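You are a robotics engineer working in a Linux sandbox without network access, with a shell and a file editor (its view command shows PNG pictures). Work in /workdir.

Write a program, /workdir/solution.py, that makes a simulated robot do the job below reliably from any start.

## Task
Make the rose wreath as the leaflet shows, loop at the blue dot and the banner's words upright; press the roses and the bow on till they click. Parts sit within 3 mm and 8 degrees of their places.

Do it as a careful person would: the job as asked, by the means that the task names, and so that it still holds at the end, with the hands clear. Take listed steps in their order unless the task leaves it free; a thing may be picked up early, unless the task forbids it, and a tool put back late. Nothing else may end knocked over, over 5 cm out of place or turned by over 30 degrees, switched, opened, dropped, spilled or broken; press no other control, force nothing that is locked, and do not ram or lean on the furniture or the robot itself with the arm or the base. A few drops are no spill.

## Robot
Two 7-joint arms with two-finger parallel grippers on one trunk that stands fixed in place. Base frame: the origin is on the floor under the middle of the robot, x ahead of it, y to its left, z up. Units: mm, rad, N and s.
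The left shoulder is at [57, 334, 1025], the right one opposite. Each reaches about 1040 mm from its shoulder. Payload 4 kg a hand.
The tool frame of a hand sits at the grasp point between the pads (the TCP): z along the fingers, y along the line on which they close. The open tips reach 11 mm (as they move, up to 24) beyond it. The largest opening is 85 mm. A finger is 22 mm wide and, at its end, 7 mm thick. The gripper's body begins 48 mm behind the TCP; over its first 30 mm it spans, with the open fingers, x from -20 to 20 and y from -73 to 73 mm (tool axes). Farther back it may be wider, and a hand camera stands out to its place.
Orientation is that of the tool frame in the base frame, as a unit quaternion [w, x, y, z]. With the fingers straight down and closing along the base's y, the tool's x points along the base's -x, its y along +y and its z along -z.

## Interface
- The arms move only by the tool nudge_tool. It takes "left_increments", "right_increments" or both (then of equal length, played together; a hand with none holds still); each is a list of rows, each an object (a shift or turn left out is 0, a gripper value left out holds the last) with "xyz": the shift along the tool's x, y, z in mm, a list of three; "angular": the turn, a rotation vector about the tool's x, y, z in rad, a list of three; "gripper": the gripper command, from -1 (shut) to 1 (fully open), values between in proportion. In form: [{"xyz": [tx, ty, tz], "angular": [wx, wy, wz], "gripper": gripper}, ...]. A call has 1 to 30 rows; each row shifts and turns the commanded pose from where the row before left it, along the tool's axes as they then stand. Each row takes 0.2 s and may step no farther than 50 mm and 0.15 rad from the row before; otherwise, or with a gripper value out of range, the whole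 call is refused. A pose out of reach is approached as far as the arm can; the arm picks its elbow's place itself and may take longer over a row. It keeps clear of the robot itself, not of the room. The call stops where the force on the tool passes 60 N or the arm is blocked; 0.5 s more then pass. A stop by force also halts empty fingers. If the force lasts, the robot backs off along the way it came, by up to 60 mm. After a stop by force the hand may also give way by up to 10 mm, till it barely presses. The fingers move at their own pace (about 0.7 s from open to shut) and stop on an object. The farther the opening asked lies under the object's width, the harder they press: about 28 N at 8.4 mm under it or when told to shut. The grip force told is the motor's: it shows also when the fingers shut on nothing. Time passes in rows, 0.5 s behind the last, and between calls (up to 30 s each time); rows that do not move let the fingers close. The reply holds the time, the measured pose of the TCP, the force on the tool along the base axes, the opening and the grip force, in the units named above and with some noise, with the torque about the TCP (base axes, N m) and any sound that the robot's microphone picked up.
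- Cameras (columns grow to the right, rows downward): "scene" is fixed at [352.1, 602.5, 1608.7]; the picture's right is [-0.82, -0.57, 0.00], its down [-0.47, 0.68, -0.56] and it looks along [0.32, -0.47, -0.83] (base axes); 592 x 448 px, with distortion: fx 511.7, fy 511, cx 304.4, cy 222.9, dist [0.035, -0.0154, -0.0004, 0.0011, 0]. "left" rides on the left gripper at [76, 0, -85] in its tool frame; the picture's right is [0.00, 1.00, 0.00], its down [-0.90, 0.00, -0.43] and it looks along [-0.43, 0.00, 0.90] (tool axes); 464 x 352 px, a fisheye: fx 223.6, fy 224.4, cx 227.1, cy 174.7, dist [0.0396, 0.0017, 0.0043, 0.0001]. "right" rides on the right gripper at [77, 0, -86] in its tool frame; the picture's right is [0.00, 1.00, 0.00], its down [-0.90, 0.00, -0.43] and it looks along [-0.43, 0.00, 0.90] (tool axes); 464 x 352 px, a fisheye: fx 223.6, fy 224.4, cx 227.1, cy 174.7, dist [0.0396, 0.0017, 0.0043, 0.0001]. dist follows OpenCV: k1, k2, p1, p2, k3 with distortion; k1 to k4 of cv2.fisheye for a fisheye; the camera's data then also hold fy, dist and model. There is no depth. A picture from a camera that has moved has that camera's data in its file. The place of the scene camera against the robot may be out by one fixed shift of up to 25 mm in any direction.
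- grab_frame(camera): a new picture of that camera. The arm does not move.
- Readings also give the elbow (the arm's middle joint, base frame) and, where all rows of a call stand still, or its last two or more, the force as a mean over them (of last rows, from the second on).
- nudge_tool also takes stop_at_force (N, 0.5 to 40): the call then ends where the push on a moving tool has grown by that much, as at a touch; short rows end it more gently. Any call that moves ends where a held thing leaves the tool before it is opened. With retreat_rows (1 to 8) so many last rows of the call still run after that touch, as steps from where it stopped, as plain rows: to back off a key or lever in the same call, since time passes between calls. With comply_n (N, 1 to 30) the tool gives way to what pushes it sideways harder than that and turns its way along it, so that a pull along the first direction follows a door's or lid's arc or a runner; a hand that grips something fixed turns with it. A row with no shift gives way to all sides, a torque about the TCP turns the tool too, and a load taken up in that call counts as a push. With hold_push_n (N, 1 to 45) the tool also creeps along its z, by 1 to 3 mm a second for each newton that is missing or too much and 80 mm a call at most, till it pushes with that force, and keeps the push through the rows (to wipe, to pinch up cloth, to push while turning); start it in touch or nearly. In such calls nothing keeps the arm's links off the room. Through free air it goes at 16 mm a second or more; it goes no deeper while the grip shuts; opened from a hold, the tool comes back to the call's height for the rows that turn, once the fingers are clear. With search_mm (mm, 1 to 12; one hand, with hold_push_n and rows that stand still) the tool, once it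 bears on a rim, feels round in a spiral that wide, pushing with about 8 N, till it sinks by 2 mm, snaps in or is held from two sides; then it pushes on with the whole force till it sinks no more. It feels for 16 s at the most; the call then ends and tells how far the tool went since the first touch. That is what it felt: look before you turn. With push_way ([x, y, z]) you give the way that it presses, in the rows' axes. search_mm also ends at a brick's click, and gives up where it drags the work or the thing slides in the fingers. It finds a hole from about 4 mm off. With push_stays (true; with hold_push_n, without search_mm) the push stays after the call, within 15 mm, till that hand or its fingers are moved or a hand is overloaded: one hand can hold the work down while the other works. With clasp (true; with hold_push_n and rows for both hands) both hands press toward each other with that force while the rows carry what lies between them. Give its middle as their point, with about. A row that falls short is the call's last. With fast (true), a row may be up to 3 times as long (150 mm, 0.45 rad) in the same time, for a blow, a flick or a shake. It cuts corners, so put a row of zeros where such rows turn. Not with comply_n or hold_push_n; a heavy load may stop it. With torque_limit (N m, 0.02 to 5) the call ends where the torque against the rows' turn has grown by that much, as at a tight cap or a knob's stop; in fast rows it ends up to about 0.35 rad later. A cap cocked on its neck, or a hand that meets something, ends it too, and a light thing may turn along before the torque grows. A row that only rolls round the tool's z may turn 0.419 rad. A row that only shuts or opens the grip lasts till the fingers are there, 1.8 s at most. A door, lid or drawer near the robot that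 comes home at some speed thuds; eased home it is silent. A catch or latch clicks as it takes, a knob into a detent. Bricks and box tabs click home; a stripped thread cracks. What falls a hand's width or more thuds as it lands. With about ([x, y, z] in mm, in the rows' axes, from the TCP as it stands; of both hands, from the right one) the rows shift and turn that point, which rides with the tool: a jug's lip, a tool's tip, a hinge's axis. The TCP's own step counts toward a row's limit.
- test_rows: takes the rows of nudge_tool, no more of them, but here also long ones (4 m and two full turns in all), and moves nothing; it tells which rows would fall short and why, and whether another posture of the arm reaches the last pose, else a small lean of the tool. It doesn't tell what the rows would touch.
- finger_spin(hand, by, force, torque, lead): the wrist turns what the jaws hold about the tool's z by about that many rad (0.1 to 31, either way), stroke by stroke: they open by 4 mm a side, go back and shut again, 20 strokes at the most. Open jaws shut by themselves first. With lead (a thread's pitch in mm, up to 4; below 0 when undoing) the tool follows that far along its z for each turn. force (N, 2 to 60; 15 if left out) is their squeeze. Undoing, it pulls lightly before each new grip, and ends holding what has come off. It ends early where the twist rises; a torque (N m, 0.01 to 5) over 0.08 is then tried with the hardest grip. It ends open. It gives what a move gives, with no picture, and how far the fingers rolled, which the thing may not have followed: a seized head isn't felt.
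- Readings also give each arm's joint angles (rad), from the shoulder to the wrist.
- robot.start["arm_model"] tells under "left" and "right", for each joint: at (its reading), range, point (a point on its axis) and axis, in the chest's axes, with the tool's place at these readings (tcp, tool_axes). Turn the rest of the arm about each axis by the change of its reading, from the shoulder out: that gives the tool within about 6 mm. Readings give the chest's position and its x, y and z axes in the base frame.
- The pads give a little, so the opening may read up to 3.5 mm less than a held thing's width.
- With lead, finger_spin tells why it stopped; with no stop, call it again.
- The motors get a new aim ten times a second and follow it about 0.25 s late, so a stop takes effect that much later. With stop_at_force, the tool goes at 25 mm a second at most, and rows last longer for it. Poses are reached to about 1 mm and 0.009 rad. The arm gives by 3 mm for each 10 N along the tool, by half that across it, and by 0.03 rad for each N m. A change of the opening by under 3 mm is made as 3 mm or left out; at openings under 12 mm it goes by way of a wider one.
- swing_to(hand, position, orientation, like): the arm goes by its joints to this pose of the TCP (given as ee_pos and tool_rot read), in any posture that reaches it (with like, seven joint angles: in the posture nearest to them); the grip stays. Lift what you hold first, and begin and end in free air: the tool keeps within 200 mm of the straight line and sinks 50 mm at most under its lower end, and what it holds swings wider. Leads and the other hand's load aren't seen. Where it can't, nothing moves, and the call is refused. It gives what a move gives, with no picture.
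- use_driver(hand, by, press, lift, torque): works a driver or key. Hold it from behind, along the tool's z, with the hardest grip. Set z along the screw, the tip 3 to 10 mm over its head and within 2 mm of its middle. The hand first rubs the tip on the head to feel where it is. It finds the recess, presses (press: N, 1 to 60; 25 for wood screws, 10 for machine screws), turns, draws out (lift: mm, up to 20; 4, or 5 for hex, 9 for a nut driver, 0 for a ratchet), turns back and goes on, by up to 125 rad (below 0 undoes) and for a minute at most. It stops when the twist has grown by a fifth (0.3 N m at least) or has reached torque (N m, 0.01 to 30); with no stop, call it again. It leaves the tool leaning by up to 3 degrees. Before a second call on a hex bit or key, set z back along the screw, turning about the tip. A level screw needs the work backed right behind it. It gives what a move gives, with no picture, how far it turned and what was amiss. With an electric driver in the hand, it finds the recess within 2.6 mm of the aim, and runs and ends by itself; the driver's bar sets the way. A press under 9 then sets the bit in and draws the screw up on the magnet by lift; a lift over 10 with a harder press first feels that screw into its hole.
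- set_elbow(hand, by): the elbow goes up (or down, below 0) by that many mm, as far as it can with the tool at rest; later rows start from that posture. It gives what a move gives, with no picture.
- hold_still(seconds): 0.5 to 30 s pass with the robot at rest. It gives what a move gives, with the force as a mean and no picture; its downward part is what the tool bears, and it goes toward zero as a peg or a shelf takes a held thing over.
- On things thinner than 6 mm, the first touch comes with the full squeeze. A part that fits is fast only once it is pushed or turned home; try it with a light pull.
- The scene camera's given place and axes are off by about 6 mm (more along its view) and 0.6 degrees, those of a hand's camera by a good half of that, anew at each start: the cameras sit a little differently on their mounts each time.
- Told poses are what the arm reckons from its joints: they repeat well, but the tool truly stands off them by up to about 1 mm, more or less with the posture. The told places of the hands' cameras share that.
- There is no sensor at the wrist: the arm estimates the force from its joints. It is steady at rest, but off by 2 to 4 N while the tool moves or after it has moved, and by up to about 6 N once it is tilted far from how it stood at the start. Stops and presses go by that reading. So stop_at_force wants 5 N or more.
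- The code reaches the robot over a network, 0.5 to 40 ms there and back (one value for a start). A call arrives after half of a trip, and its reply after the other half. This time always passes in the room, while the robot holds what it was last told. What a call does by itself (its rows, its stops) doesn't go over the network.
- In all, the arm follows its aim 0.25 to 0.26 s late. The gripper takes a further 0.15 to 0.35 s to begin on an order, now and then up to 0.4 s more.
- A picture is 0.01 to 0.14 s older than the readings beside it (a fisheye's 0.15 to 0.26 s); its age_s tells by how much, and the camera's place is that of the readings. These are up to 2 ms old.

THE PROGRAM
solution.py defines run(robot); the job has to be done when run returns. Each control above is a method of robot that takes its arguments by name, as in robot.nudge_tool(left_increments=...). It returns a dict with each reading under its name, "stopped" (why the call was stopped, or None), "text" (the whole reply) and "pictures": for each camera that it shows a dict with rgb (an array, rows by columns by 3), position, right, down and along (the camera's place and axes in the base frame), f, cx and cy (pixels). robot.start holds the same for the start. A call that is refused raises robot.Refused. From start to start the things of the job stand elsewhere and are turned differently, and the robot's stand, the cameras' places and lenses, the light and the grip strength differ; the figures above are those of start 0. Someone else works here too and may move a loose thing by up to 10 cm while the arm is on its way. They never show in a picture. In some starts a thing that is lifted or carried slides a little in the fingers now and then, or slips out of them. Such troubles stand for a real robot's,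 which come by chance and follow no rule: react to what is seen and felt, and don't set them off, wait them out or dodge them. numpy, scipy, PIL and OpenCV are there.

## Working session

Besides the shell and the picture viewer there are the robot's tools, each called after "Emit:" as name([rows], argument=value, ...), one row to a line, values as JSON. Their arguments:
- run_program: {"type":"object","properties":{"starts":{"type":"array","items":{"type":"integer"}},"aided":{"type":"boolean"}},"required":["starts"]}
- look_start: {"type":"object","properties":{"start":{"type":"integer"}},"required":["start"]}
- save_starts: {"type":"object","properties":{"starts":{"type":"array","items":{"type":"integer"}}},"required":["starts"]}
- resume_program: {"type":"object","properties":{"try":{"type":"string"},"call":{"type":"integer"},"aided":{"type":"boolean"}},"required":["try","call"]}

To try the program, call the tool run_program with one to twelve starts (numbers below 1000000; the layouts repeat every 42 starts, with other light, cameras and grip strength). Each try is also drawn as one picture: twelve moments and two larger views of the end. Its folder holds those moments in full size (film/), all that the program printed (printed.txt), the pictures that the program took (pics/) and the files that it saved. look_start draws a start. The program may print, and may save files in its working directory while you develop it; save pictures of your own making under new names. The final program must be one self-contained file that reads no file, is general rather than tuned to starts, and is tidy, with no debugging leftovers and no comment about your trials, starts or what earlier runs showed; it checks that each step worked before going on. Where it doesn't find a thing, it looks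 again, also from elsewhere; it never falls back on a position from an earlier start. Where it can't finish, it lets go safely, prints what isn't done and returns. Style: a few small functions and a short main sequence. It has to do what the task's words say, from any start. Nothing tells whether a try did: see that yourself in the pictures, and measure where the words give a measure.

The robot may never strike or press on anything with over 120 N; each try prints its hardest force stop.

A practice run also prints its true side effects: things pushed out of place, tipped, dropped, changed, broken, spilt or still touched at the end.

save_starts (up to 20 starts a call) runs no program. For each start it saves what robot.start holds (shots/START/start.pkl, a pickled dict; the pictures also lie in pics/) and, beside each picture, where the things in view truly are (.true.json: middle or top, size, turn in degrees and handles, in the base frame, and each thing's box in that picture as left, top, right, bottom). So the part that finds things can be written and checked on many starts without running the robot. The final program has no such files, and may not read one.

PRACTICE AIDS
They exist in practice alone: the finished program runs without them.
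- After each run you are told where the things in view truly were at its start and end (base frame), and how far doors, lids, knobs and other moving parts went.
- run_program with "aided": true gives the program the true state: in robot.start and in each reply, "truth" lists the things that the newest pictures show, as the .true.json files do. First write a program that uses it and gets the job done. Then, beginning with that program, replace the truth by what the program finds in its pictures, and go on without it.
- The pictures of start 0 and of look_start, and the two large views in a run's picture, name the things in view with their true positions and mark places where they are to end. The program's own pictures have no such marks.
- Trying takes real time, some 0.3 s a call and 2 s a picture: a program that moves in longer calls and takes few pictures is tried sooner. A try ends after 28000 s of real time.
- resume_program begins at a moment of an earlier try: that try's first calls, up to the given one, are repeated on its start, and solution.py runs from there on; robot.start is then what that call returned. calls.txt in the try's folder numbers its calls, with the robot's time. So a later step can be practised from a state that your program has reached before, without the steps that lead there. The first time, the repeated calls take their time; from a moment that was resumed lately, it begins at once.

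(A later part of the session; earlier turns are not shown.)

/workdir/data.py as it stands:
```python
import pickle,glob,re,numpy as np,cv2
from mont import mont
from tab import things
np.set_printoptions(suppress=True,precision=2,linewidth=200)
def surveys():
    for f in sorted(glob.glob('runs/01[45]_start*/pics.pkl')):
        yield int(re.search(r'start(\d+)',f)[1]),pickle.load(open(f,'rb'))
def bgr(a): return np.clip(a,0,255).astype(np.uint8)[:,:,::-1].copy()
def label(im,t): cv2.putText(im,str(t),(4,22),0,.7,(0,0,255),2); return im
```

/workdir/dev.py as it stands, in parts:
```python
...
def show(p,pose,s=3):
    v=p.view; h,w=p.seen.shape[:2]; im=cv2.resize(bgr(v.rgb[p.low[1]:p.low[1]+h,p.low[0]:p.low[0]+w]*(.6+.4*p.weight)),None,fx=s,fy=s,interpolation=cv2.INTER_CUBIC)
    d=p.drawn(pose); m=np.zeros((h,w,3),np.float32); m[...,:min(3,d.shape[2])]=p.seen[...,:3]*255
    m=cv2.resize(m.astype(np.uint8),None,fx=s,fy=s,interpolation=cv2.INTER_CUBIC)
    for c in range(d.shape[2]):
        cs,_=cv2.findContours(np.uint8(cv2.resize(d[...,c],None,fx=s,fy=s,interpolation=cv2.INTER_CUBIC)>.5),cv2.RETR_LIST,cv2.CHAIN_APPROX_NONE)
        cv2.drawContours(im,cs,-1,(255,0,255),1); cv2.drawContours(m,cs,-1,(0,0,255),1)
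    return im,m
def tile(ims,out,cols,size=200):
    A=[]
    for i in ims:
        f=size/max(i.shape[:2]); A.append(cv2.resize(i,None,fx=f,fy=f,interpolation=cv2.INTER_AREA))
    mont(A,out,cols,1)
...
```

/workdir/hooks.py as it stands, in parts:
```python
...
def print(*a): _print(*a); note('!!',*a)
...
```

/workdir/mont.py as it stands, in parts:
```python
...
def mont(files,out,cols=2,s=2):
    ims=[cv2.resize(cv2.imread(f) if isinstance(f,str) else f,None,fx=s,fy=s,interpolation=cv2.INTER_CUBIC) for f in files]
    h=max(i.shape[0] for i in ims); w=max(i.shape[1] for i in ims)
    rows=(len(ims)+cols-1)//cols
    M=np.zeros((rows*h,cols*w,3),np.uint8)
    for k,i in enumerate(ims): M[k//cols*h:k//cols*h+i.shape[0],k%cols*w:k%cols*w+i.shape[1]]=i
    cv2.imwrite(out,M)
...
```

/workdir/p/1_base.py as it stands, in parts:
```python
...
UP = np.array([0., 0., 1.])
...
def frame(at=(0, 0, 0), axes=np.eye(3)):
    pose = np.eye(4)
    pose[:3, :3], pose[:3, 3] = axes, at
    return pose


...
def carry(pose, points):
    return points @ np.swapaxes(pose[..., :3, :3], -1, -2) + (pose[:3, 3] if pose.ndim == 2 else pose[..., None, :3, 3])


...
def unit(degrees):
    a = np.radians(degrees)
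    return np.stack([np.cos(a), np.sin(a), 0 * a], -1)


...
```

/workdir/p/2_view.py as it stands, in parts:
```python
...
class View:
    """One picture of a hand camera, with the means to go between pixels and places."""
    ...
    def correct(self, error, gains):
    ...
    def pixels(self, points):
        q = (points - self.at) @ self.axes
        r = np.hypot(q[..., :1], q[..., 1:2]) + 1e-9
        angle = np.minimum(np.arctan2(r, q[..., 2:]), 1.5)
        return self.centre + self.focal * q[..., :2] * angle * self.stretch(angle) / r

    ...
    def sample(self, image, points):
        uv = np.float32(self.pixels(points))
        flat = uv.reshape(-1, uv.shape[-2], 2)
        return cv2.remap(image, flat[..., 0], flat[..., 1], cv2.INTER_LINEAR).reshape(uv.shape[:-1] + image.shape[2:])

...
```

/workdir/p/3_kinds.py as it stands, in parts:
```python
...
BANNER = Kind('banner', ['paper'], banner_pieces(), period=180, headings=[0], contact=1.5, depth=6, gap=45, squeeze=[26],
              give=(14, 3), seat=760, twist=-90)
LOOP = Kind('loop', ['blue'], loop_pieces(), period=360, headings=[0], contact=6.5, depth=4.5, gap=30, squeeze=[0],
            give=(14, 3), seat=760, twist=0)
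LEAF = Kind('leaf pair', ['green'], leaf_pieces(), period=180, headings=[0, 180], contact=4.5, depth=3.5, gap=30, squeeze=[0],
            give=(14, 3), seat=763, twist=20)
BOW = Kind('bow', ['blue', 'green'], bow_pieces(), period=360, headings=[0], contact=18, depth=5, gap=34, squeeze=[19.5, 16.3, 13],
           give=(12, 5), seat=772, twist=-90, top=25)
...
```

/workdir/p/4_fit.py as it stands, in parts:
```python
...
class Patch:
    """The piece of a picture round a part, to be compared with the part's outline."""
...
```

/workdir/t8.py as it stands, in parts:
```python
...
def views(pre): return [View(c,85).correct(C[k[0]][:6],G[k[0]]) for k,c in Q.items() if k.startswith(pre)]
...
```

```bash
cd /workdir && grep -v "view" runs/018_start32/log.txt | sed -n '4,400p' | cut -c1-150 | awk 'NR<62 || /white/ || f {print} /===== white/{f=1}' | head -150
```

```text
c38 ===== banner 0 t 56.30
c50 plan banner <635.2 305.1 766.5|-90.1 -1.1 0.4> 0.03 True 0.96 [89.9 -0.0 0.0]
c52 plan banner <635.1 304.1 766.6|-90.3 0.0 0.0> 0.05 True 0.00 [89.7 -0.0 0.0]
c55 gripped 28.00 20.40
c58 in hand <-0.4 -0.0 0.0|0.1 0.7 0.0> 0.07
c58 hoop [23] [525.7 6.3 1.7] 150
c60 probe 0 0.11 [0.1 0.7 -0.4]
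c61 seated 0.41 [0.1 0.4 -0.9]
c64 hoop [24] [525.8 5.8 1.7] 146
c64 check <-0.4 0.0 -0.2|-0.2 -0.3 -0.1> 0.05
c64 ===== loop 0 t 93.60
c67 plan loop <541.1 233.9 763.6|-90.5 -0.0 0.3> 0.08 True 0.02 [89.5 -0.0 0.0]
c69 plan loop <541.0 234.1 764.1|-90.1 -0.0 0.0> 0.08 True 0.00 [89.9 -0.0 0.0]
c74 gripped 16.00 34.90
c77 in hand <-0.1 -0.2 -0.3|0.3 0.6 0.0> 0.11
c77 hoop [27] [526.4 7.1 1.1] 43
c81 probe 0 0.10 [-0.2 0.9 -0.7]
c82 seated -0.20 [-0.7 0.6 -0.3]
c85 hoop [28] [525.4 6.9 1.3] 42
c85 check <0.2 -0.7 -0.1|0.0 -0.2 -0.0> 0.22
c85 ===== leaf pair 1 t 123.10
c88 plan leaf pair <540.9 396.6 762.4|89.7 -0.2 -0.2> 0.06 True 0.60 [269.7 -0.0 0.0]
c90 plan leaf pair <541.2 396.5 763.8|89.7 -0.0 0.0> 0.07 True 0.00 [269.7 -0.0 0.0]
c93 gripped 16.00 35.00
c96 in hand <1.0 -0.1 -0.4|0.2 -0.5 -0.1> 0.05
c96 hoop [31] [525.2 7.9 1.1] 48
c100 probe 0 0.10 [-0.4 1.3 -1.0]
c101 seated 0.40 [-0.7 1.9 -0.6]
c104 hoop [32] [525.0 7.6 0.7] 34
c104 check <0.4 0.8 -0.0|0.1 -0.1 -0.0> 0.10
c104 ===== leaf pair 2 t 151.40
c107 plan leaf pair <425.0 212.5 762.9|89.8 -0.2 -0.0> 0.06 True 1.25 [89.8 5.0 0.0]
c109 plan leaf pair <425.2 212.5 763.2|89.8 0.0 -0.0> 0.07 True 0.23 [89.8 5.0 0.0]
c112 gripped 16.00 35.40
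c115 in hand <0.0 -0.1 -0.0|-0.1 0.1 0.0> 0.05
c115 hoop [35] [524.4 6.1 1.7] 116
c119 probe 0 2.50 [-3.4 0.4 4.8]
c123 probe 1 -0.11 [-1.4 1.2 -1.5]
c124 seated -0.01 [-0.7 1.2 -1.0]
c127 hoop [36] [524.9 5.1 1.6] 119
c127 check <0.2 -0.9 0.0|-0.2 0.1 -0.1> 0.10
c127 ===== leaf pair 3 t 184.80
c130 plan leaf pair <541.0 304.5 763.3|89.8 0.6 -0.1> 0.06 True 0.05 [89.8 -0.0 0.0]
c132 plan leaf pair <541.2 304.6 762.6|89.7 0.0 0.0> 0.07 True 0.00 [89.7 -0.0 0.0]
c137 gripped 16.00 35.00
c140 in hand <0.5 0.1 -0.2|0.1 0.3 -0.0> 0.05
c140 hoop [39] [525.3 5.4 1.6] 79
c142 probe 0 -0.74 [-0.4 1.3 -1.2]
c143 seated -0.94 [-1.1 1.8 -0.6]
c146 hoop [40] [525.9 4.4 1.6] 81
c146 check <0.1 -0.1 -0.0|0.3 0.1 -0.1> 0.10
c146 ===== leaf pair 4 t 210.10
c149 plan leaf pair <424.5 304.5 761.8|89.8 0.3 -0.4> 0.07 True 1.77 [89.8 5.0 3.0]
c151 plan leaf pair <425.0 304.3 763.5|89.6 0.1 -0.0> 0.07 True 1.36 [89.6 5.0 3.0]
c154 gripped 16.30 34.30
c157 in hand <1.0 -0.1 -0.1|-0.1 -0.9 -0.0> 0.05
c157 hoop [43] [523.5 4.7 0.3] 33
c161 probe 0 2.30 [-1.4 0.9 2.5]
c164 probe 1 -0.74 [-1.7 0.4 -1.3]
c165 seated 0.36 [-2.9 0.6 -1.1]
c168 hoop [44] [525.1 4.2 0.7] 36
c274 ===== white rose 1 t 389.40
c287 plan white rose <519.0 -267.2 756.0|7.9 -0.2 0.1> 0.03 True 0.03 [-37.1 -0.0 0.0]
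c289 plan white rose <520.1 -267.8 750.4|10.1 -0.0 -0.1> 0.12 True 0.02 [-34.9 -0.0 0.0]
c296 gripped 41.60 5.20
c299 in hand <1.0 -1.2 0.6|-1.1 -2.1 -0.1> 0.26
c299 hoop [67] [526.3 7.7 0.9] 79
c303 probe 0 -0.24 [0.8 0.0 0.1]
c304 seated 1.96 [0.2 -0.3 3.0]
c309 press 7 -7.10 [1.4 0.1 0.4] 0
c310 press 10 -10.40 [1.0 -0.1 0.5] 0
c311 press 13 -13.00 [1.1 0.1 0.5] 0
c312 press 16 -15.60 [0.3 0.0 0.5] 0
c313 press 19 -18.90 [0.2 0.0 0.0] 0
c314 !! white rose, peg 1: the white rose did not click
c318 plan white rose <707.7 -172.4 756.8|-169.8 54.1 9.8> 0.19 False 5.81 [-174.6 -29.4 6.6]
c320 plan white rose <700.8 -170.9 764.3|-165.6 38.5 5.9> 0.26 False 1.99 [-183.0 -23.5 -5.3]
c322 plan white rose <697.0 -170.2 760.4|-165.0 27.5 0.4> 0.28 False 1.04 [-180.6 -16.7 -6.8]
c328 gripped 42.40 10.60
c331    event stopped in row 8 (right hand): the force on the tool changed by as much as was asked; the commanded pose now lies on the row's line, as 
c336 plan white rose <457.7 -332.8 757.5|-25.2 54.4 -11.5> 0.08 False 9.52 [-227.7 20.2 32.7]
c338 plan white rose <458.5 -331.8 761.5|-37.7 52.0 -18.9> 0.23 False 8.74 [-232.4 12.3 35.5]
c344 gripped 42.40 12.20
c348    event stopped in row 11 (right hand): the force on the tool changed by as much as was asked; the commanded pose now lies on the row's line, as
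c353 plan white rose <466.0 -330.0 755.4|34.0 1.2 -1.0> 0.04 True 0.29 [-56.0 -0.0 0.0]
c355 plan white rose <466.7 -330.3 750.5|33.1 0.1 -0.0> 0.11 True 0.01 [-56.9 -0.0 0.0]
c360 gripped 41.90 5.60
c363 in hand <-0.7 -1.0 0.2|-2.0 2.2 -1.5> 0.35
c363 hoop [75] [526.4 7.7 0.9] 30
c366 probe 0 -0.18 [1.1 0.8 -0.9]
c367 seated 0.52 [1.0 -0.1 0.2]
c372 press 7 -0.20 [0.0 -0.3 8.9] 0
c373    event None snap 
c373 press 10 -1.20 [0.5 -0.9 10.7] 1
c376 hoop [76] [526.4 7.6 0.8] 73
c376 check <-3.8 3.3 -0.6|8.6 -0.0 0.7> 0.56
c376 ===== white rose 6 t 543.00
c379 plan white rose <556.7 -17.2 767.4|176.2 48.8 0.9> 0.42 False 3.10 [-4.2 28.8 -0.7]
c394 !! white rose, peg 6: the right hand can not look at [769.  12. 784.]
c398 plan white rose <565.0 -14.0 764.9|39.0 -5.2 -4.3> 0.37 True 0.12 [-186.2 -6.7 -0.7]
c403 plan white rose <527.9 -8.8 761.5|-55.5 58.4 -13.1> 0.28 False 6.68 [-229.8 38.7 8.8]
c408 plan white rose <316.9 -295.2 756.2|3.7 -6.0 -12.5> 0.45 False 5.08 [-169.2 26.5 15.3]
c422 plan white rose <550.0 -18.2 749.2|44.4 -6.9 -11.5> 0.38 False 2.25 [-122.0 1.1 12.9]
c430 plan white rose <535.0 38.0 763.7|-2.1 3.1 -8.9> 0.36 True 0.25 [-167.3 5.3 7.8]
c435 plan white rose <553.5 24.9 767.4|145.6 52.2 3.0> 0.34 False 4.48 [-197.6 -34.8 16.6]
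c437 plan white rose <555.7 27.3 758.2|147.0 47.6 -1.1> 0.40 False 5.07 [-195.7 -31.2 12.0]
c444 gripped 39.70 0.10
c445 !! white rose, peg 6: the white rose is not in the fingers
c449 plan white rose <523.8 47.4 755.8|-69.0 49.9 -31.9> 0.33 False 12.99 [-193.3 14.3 -18.1]
c454 plan white rose <532.7 -14.4 768.4|9.0 58.4 6.6> 0.32 False 5.78 [-175.1 23.5 -3.8]
c471 plan white rose <328.1 -375.7 759.5|0.3 -7.8 -7.6> 0.36 False 5.20 [-183.8 22.0 8.1]
c476 plan white rose <526.4 -16.3 757.2|14.1 53.5 13.3> 0.30 False 13.52 [-163.2 11.3 -20.3]
c481 plan white rose <559.5 -10.6 763.3|38.1 -6.4 -8.6> 0.30 False 0.76 [-96.6 -3.4 10.6]
c486 plan white rose <559.1 -19.4 754.4|157.3 43.7 -10.7> 0.29 False 10.54 [-49.5 19.2 29.3]
c488 plan white rose <556.0 -21.7 739.3|147.6 33.8 -10.0> 0.36 False 12.72 [-56.3 6.0 23.9]
c495 gripped 39.20 0.00
c496 !! white rose, peg 6: the white rose is not in the fingers
c500 plan white rose <540.3 33.6 761.2|-2.4 5.0 -4.9> 0.34 True 0.46 [-1.9 -0.0 -4.9]
c502 plan white rose <542.9 40.8 765.2|-7.9 -1.3 7.8> 0.42 True 0.13 [-7.9 1.3 7.8]
c507 gripped 39.20 0.00
c508 !! white rose, peg 6: the white rose is not in the fingers
c512 plan white rose <530.1 33.9 769.7|-7.6 -1.9 -0.6> 0.31 True 0.00 [-7.6 -0.0 0.0]
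c514 plan white rose <522.1 39.0 778.3|-9.3 7.4 8.6> 0.35 False 0.26 [-10.0 -2.5 8.5]
c520 gripped 39.20 0.10
c521 !! white rose, peg 6: the white rose is not in the fingers
c534 plan white rose <958.1 -336.8 766.7|161.1 55.4 -21.0> 0.33 False 5.28 [-172.6 -38.0 1.2]
c535    event None None OOR
c536 !! white rose, peg 6: the right arm did not get to [ 911. -342.  812.]
c540 plan white rose <533.8 -18.7 752.1|44.9 6.1 7.3> 0.31 True 0.68 [-60.1 -0.5 -7.8]
c545 plan white rose <537.0 37.0 758.9|-4.3 8.1 -0.9> 0.33 True 0.40 [-19.4 -7.6 -3.0]
c547 plan white rose <531.8 40.7 762.7|-9.0 17.0 3.5> 0.42 False 0.42 [-24.6 -12.3 -1.1]
c554 gripped 40.00 0.10
c555 !! white rose, peg 6: the white rose is not in the fingers
c556 !! Stopped: the white rose for peg 6 could not be put on
c558 end t 786.00
```

View /workdir/runs/018_start32/film.png

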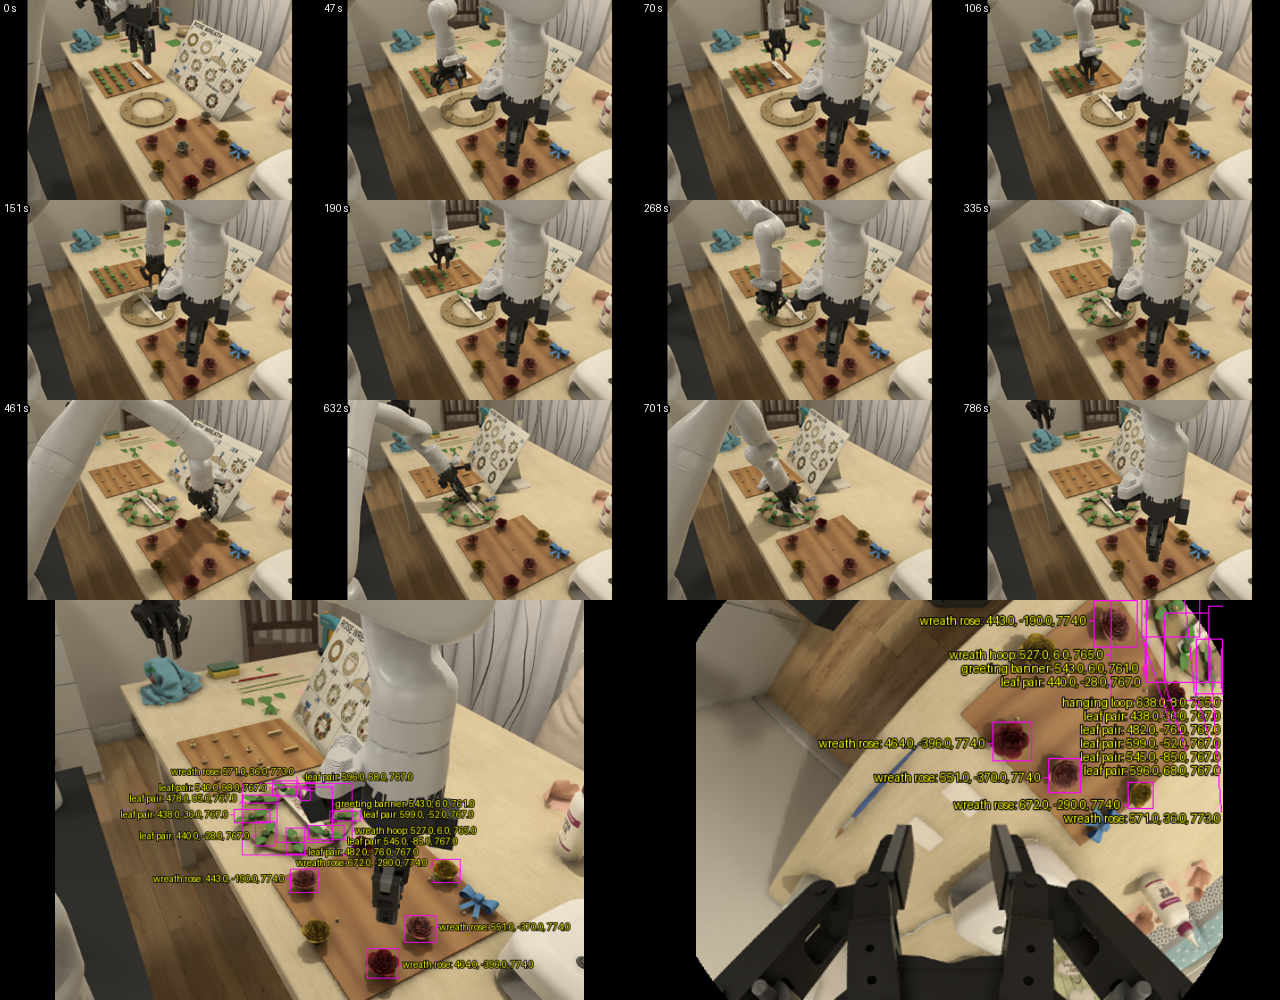

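```bash
cd /workdir && cat >> dev.py <<'E'
KINDS={k.name:k for k in [BANNER,LOOP,LEAF,BOW]+ROSES}
class Rec:
    def __init__(s,run):
        s.dir=sorted(glob.glob(f'/workdir/runs/{run}*'))[-1] if '_' not in run else '/workdir/runs/'+run
        d=pickle.load(open(s.dir+'/rec.pkl','rb')); s.__dict__.update(d); s.c={}
    def v(s,i):
        if i not in s.c:
            d=s.views[i]; s.c[i]=View(dict(d['pic'],rgb=cv2.imdecode(d['pic']['rgb'],1)),d['opening']).correct(d['error'],d['gains']); s.c[i].n=i
        return s.c[i]
def pf(a): return '<%.1f %.1f %.1f|%.0f %.1f %.1f>'%(*a[:3,3],*Rotation.from_matrix(a[:3,:3]).as_euler('ZYX',degrees=True))
E
cat > vf.py <<'E'
# vf.py run call0 call1 : show the last fit made at each call in range
from dev import *
import sys
R=Rec(sys.argv[1]); a,b=int(sys.argv[2]),int(sys.argv[3]); last={}
for f in R.fits:
    if a<=f[6]<=b and (f[0] not in('<listcomp>','identify') or f[6] not in last or f[5][1]<last[f[6]][5][1]): last[f[6]]=f
A=[]
for c,f in last.items():
    v=R.v(f[2][-1]); im,m=show(Patch(v,KINDS[f[1]],f[5][0]),f[5][0]); A+=[label(im,'c%d v%d %.2f'%(c,v.n,f[5][1])),m]
tile(A,'v/a.png',8)
E
python vf.py 018 280 410
```

```text
Traceback (most recent call last):
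  File "/workdir/vf.py", line 9, in <module>
    v=R.v(f[2][-1]); im,m=show(Patch(v,KINDS[f[1]],f[5][0]),f[5][0]); A+=[label(im,'c%d v%d %.2f'%(c,v.n,f[5][1])),m]
                          ~~~~^^^^^^^^^^^^^^^^^^^^^^^^^^^^^^^^^^^^^^
  File "/workdir/dev.py", line 9, in show
    v=p.view; h,w=p.seen.shape[:2]; im=cv2.resize(bgr(v.rgb[p.low[1]:p.low[1]+h,p.low[0]:p.low[0]+w]*(.6+.4*p.weight)),None,fx=s,fy=s,interpolation=cv2.INTER_CUBIC)
                                                      ~~~~~~~~~~~~~~~~~~~~~~~~~~~~~~~~~~~~~~~~~~~~~~^^~~~~~~~~~~~~~~~
ValueError: operands could not be broadcast together with shapes (91,90,3) (91,90,2) 
```

View /workdir/v/a.png

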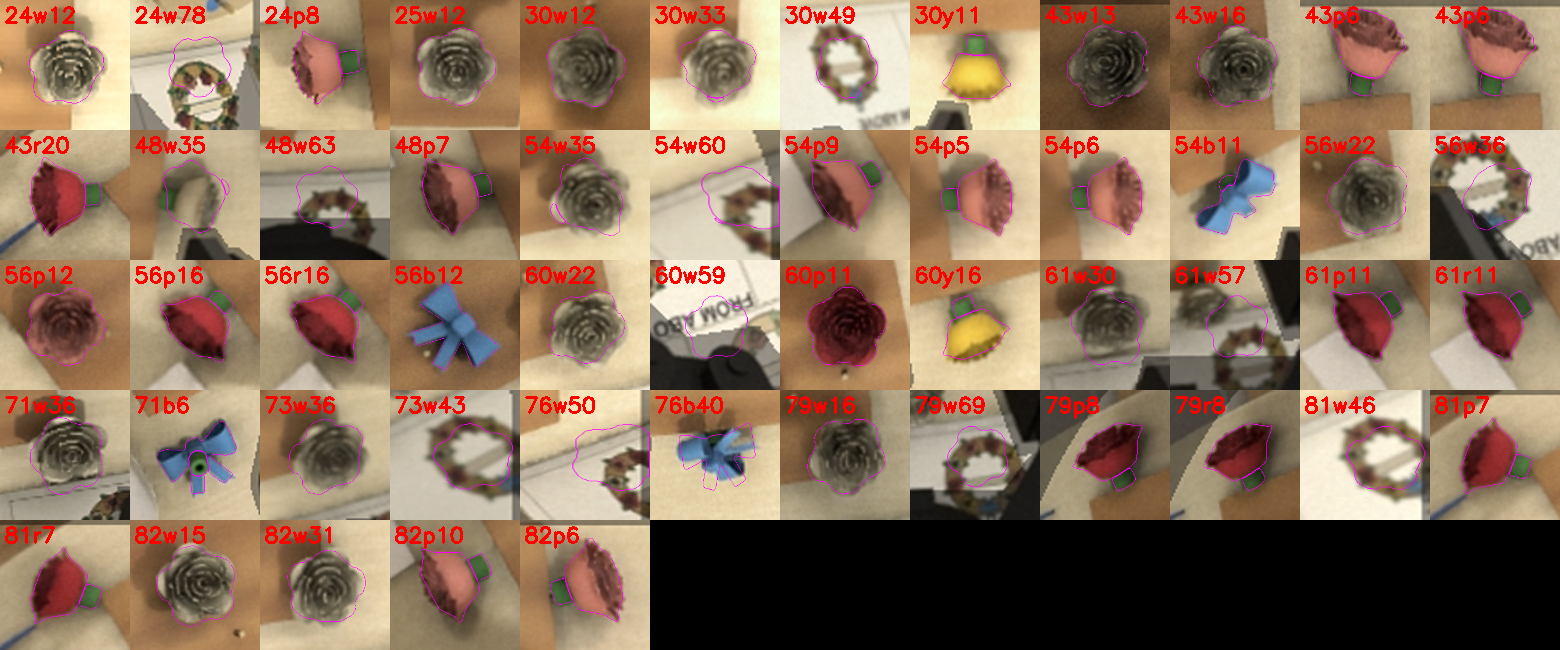

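```bash
cd /workdir && sed -i 's/(.6+.4\*p.weight)/(.6+.4*p.weight[...,:1])/' dev.py && python vf.py 018 280 410
```

```text
(no output)
```

View /workdir/v/a.png

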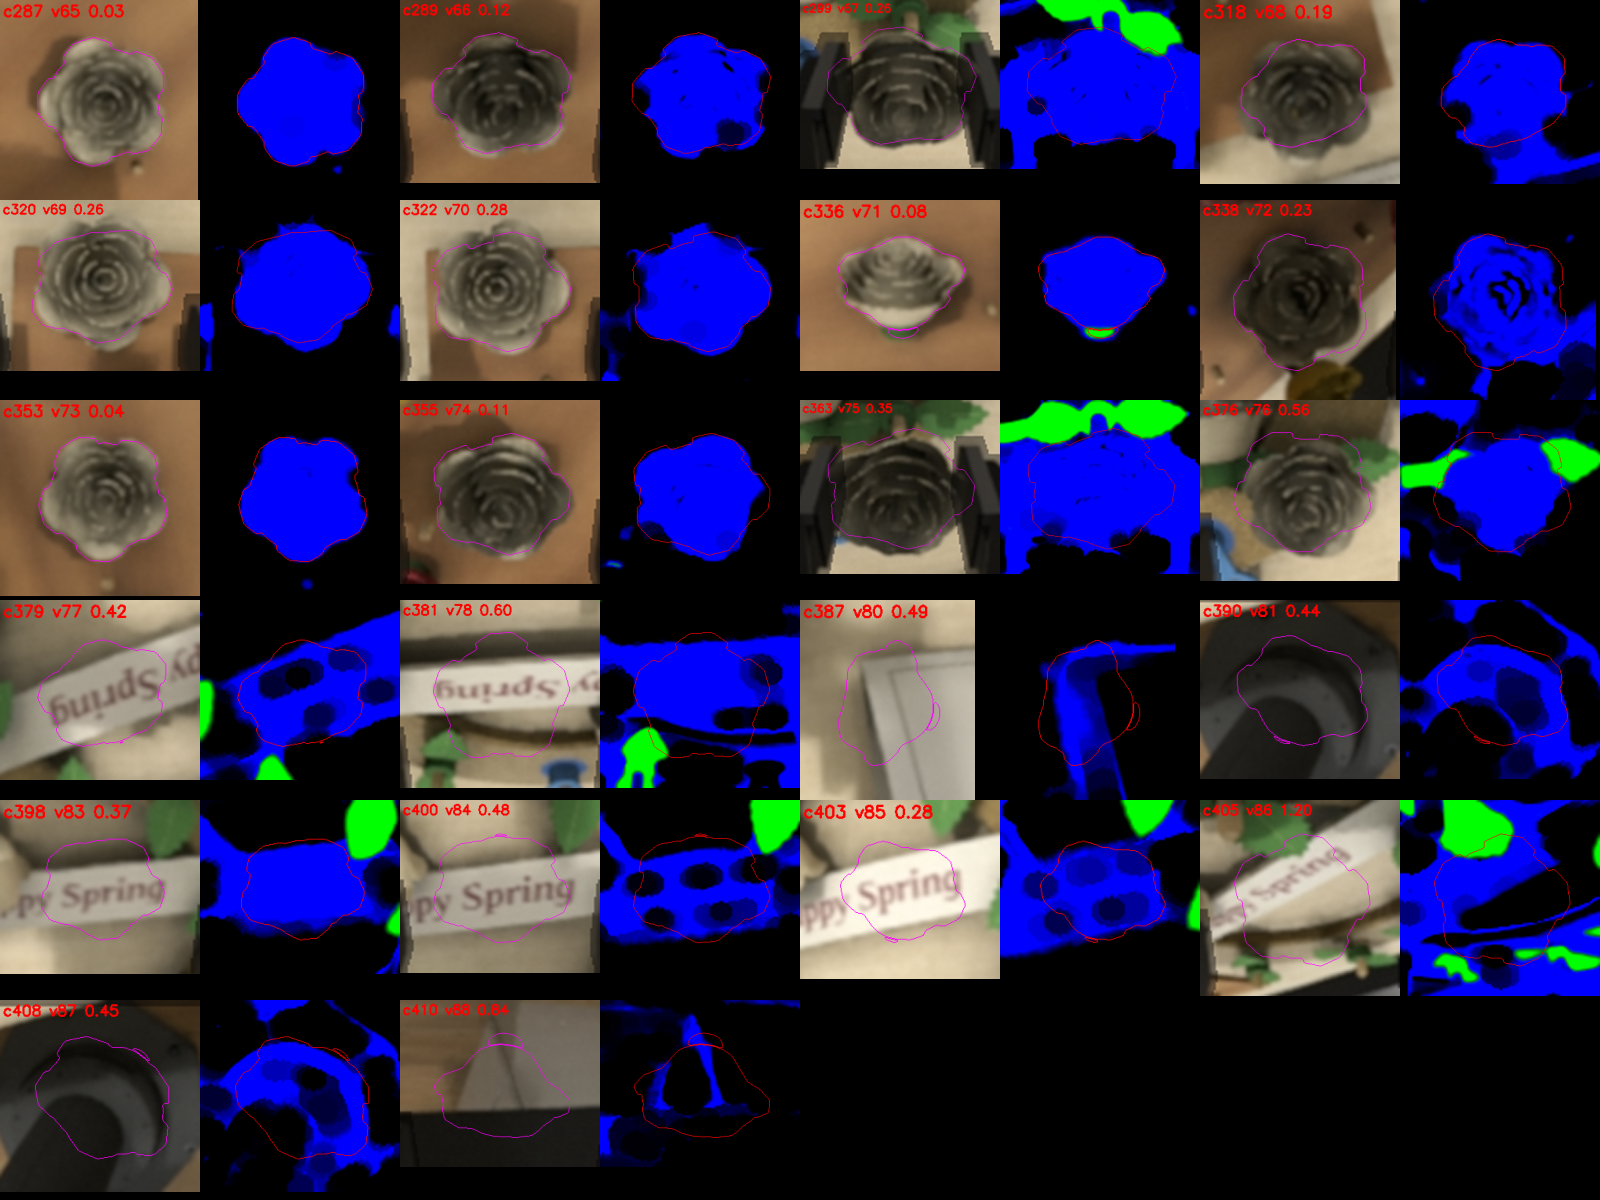

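```bash
cd /workdir && cat > t12.py <<'E'
from t8 import *
def grain(v,s1=1.,s2=1.5,eps=.012):
    l=cv2.GaussianBlur(np.log(v.rgb.sum(-1)+6),(0,0),s1); gy,gx=np.gradient(l)
    T=cv2.GaussianBlur(np.dstack([gx*gx-gy*gy,2*gx*gy,gx*gx+gy*gy]),(0,0),s2)
    return np.float32(T[...,:2]/(T[...,2:]+eps**2))*v.open[...,None]
def rings(z0,drop,rs=(3,5.5,8,10.5,13,15.5)):
    P=[];D=[]
    for r in rs:
        a=np.arange(0,360,360/36); P.append(r*unit(a)+(z0-drop*(r/15)**2)*UP); D.append(unit(a+90))
    return np.concatenate(P),np.concatenate(D)
def agree(v,F,pose,P,D):
    p=carry(pose,P); d=v.pixels(carry(pose,P+.3*D))-v.pixels(p); t=2*np.arctan2(d[:,1],d[:,0])
    f=v.sample(F,p); return -(f[:,0]*np.cos(t)+f[:,1]*np.sin(t))
if __name__=='__main__':
    from scipy.optimize import minimize
    R=Rec('018'); V=views('Rrose')[:8]+[R.v(65),R.v(66)]; Fs=[grain(v) for v in V]
    for z0,drop in ((35,4),(33,3),(32,2),(33,6),(30,2)):
        P,D=rings(z0,drop); o=[]
        for v,F in zip(V,Fs):
            r=minimize(lambda x:-agree(v,F,frame([519+x[0],-267+x[1],756]),P,D).mean(),[0,0],method='Nelder-Mead',options=dict(initial_simplex=[[0,0],[1,0],[0,1]],xatol=.02))
            d=(v.at-[519,-267,790]); u=d[:2]/np.linalg.norm(d[:2])
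            o.append('%2d°(%4.1f %4.1f|%.2f)'%(np.degrees(np.arctan2(np.hypot(*d[:2]),d[2])),r.x@u,u[0]*r.x[1]-u[1]*r.x[0],-r.fun))
        print(z0,drop,*o)
    A=[]
    for v,F in zip(V,Fs):
        h=np.dstack([(np.degrees(np.arctan2(F[...,1],F[...,0]))%360)/2,255+0*F[...,0],255*np.hypot(F[...,0],F[...,1])]); uv=tuple(map(float,v.pixels(np.array([519,-267,785.]))))
        A+=[cv2.getRectSubPix(bgr(v.rgb),(90,90),uv),cv2.getRectSubPix(cv2.cvtColor(np.uint8(h),cv2.COLOR_HSV2BGR),(90,90),uv)]
    mont(A,'v/a.png',10,1.7)
E
python t12.py
```

```text
35 4  1°( 2.1  0.6|0.66) 32°(-0.4 -2.8|0.49) 51°( 1.0 -2.4|0.45) 67°(-1.8 -2.7|0.36)  1°( 2.0 -0.0|0.67) 50°(-2.3 -1.0|0.45) 74°(-32.3 -12.6|0.58) 51°( 1.8 -4.2|0.46)  9°( 1.9 -1.4|0.43) 32°( 1.2 -2.4|0.43)
33 3  1°( 2.0  0.7|0.66) 32°(-1.4 -3.0|0.49) 51°(-1.2 -2.3|0.44) 67°(-5.4 -2.7|0.34)  1°( 2.0  0.0|0.67) 50°(-4.6 -0.8|0.44) 74°(-35.2 -15.9|0.58) 51°( 0.0 -4.3|0.45)  9°( 1.8 -1.2|0.43) 32°(-0.1 -2.6|0.43)
32 2  1°( 2.1  0.7|0.66) 32°(-1.9 -2.9|0.49) 51°(-2.2 -2.2|0.43) 67°(-6.6 -3.6|0.32)  1°( 1.9 -0.0|0.67) 50°(-5.2 -0.2|0.43) 74°(-31.5 -39.4|0.61) 51°(-0.8 -4.4|0.43)  9°( 1.7 -1.3|0.43) 32°(-0.7 -2.6|0.43)
33 6  1°( 2.0  0.6|0.66) 32°(-1.8 -2.7|0.49) 51°(-3.0 -2.5|0.45) 67°( 0.7  3.2|0.23)  1°( 2.1  0.1|0.67) 50°(-5.5 -1.1|0.45) 74°(-47.1 -12.9|0.58) 51°(-1.3 -4.4|0.47)  9°( 1.3 -1.4|0.43) 32°(-0.2 -2.2|0.42)
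30 2  1°( 2.0  0.7|0.66) 32°(-3.2 -2.8|0.49) 51°(-4.7 -2.2|0.43) 67°(-11.5 -4.2|0.32)  1°( 1.9  0.0|0.67) 50°( 0.5  1.7|0.32) 74°(-40.2 -42.1|0.61) 51°(-3.3 -4.4|0.43)  9°( 1.4 -1.1|0.43) 32°(-1.9 -2.5|0.43)
```

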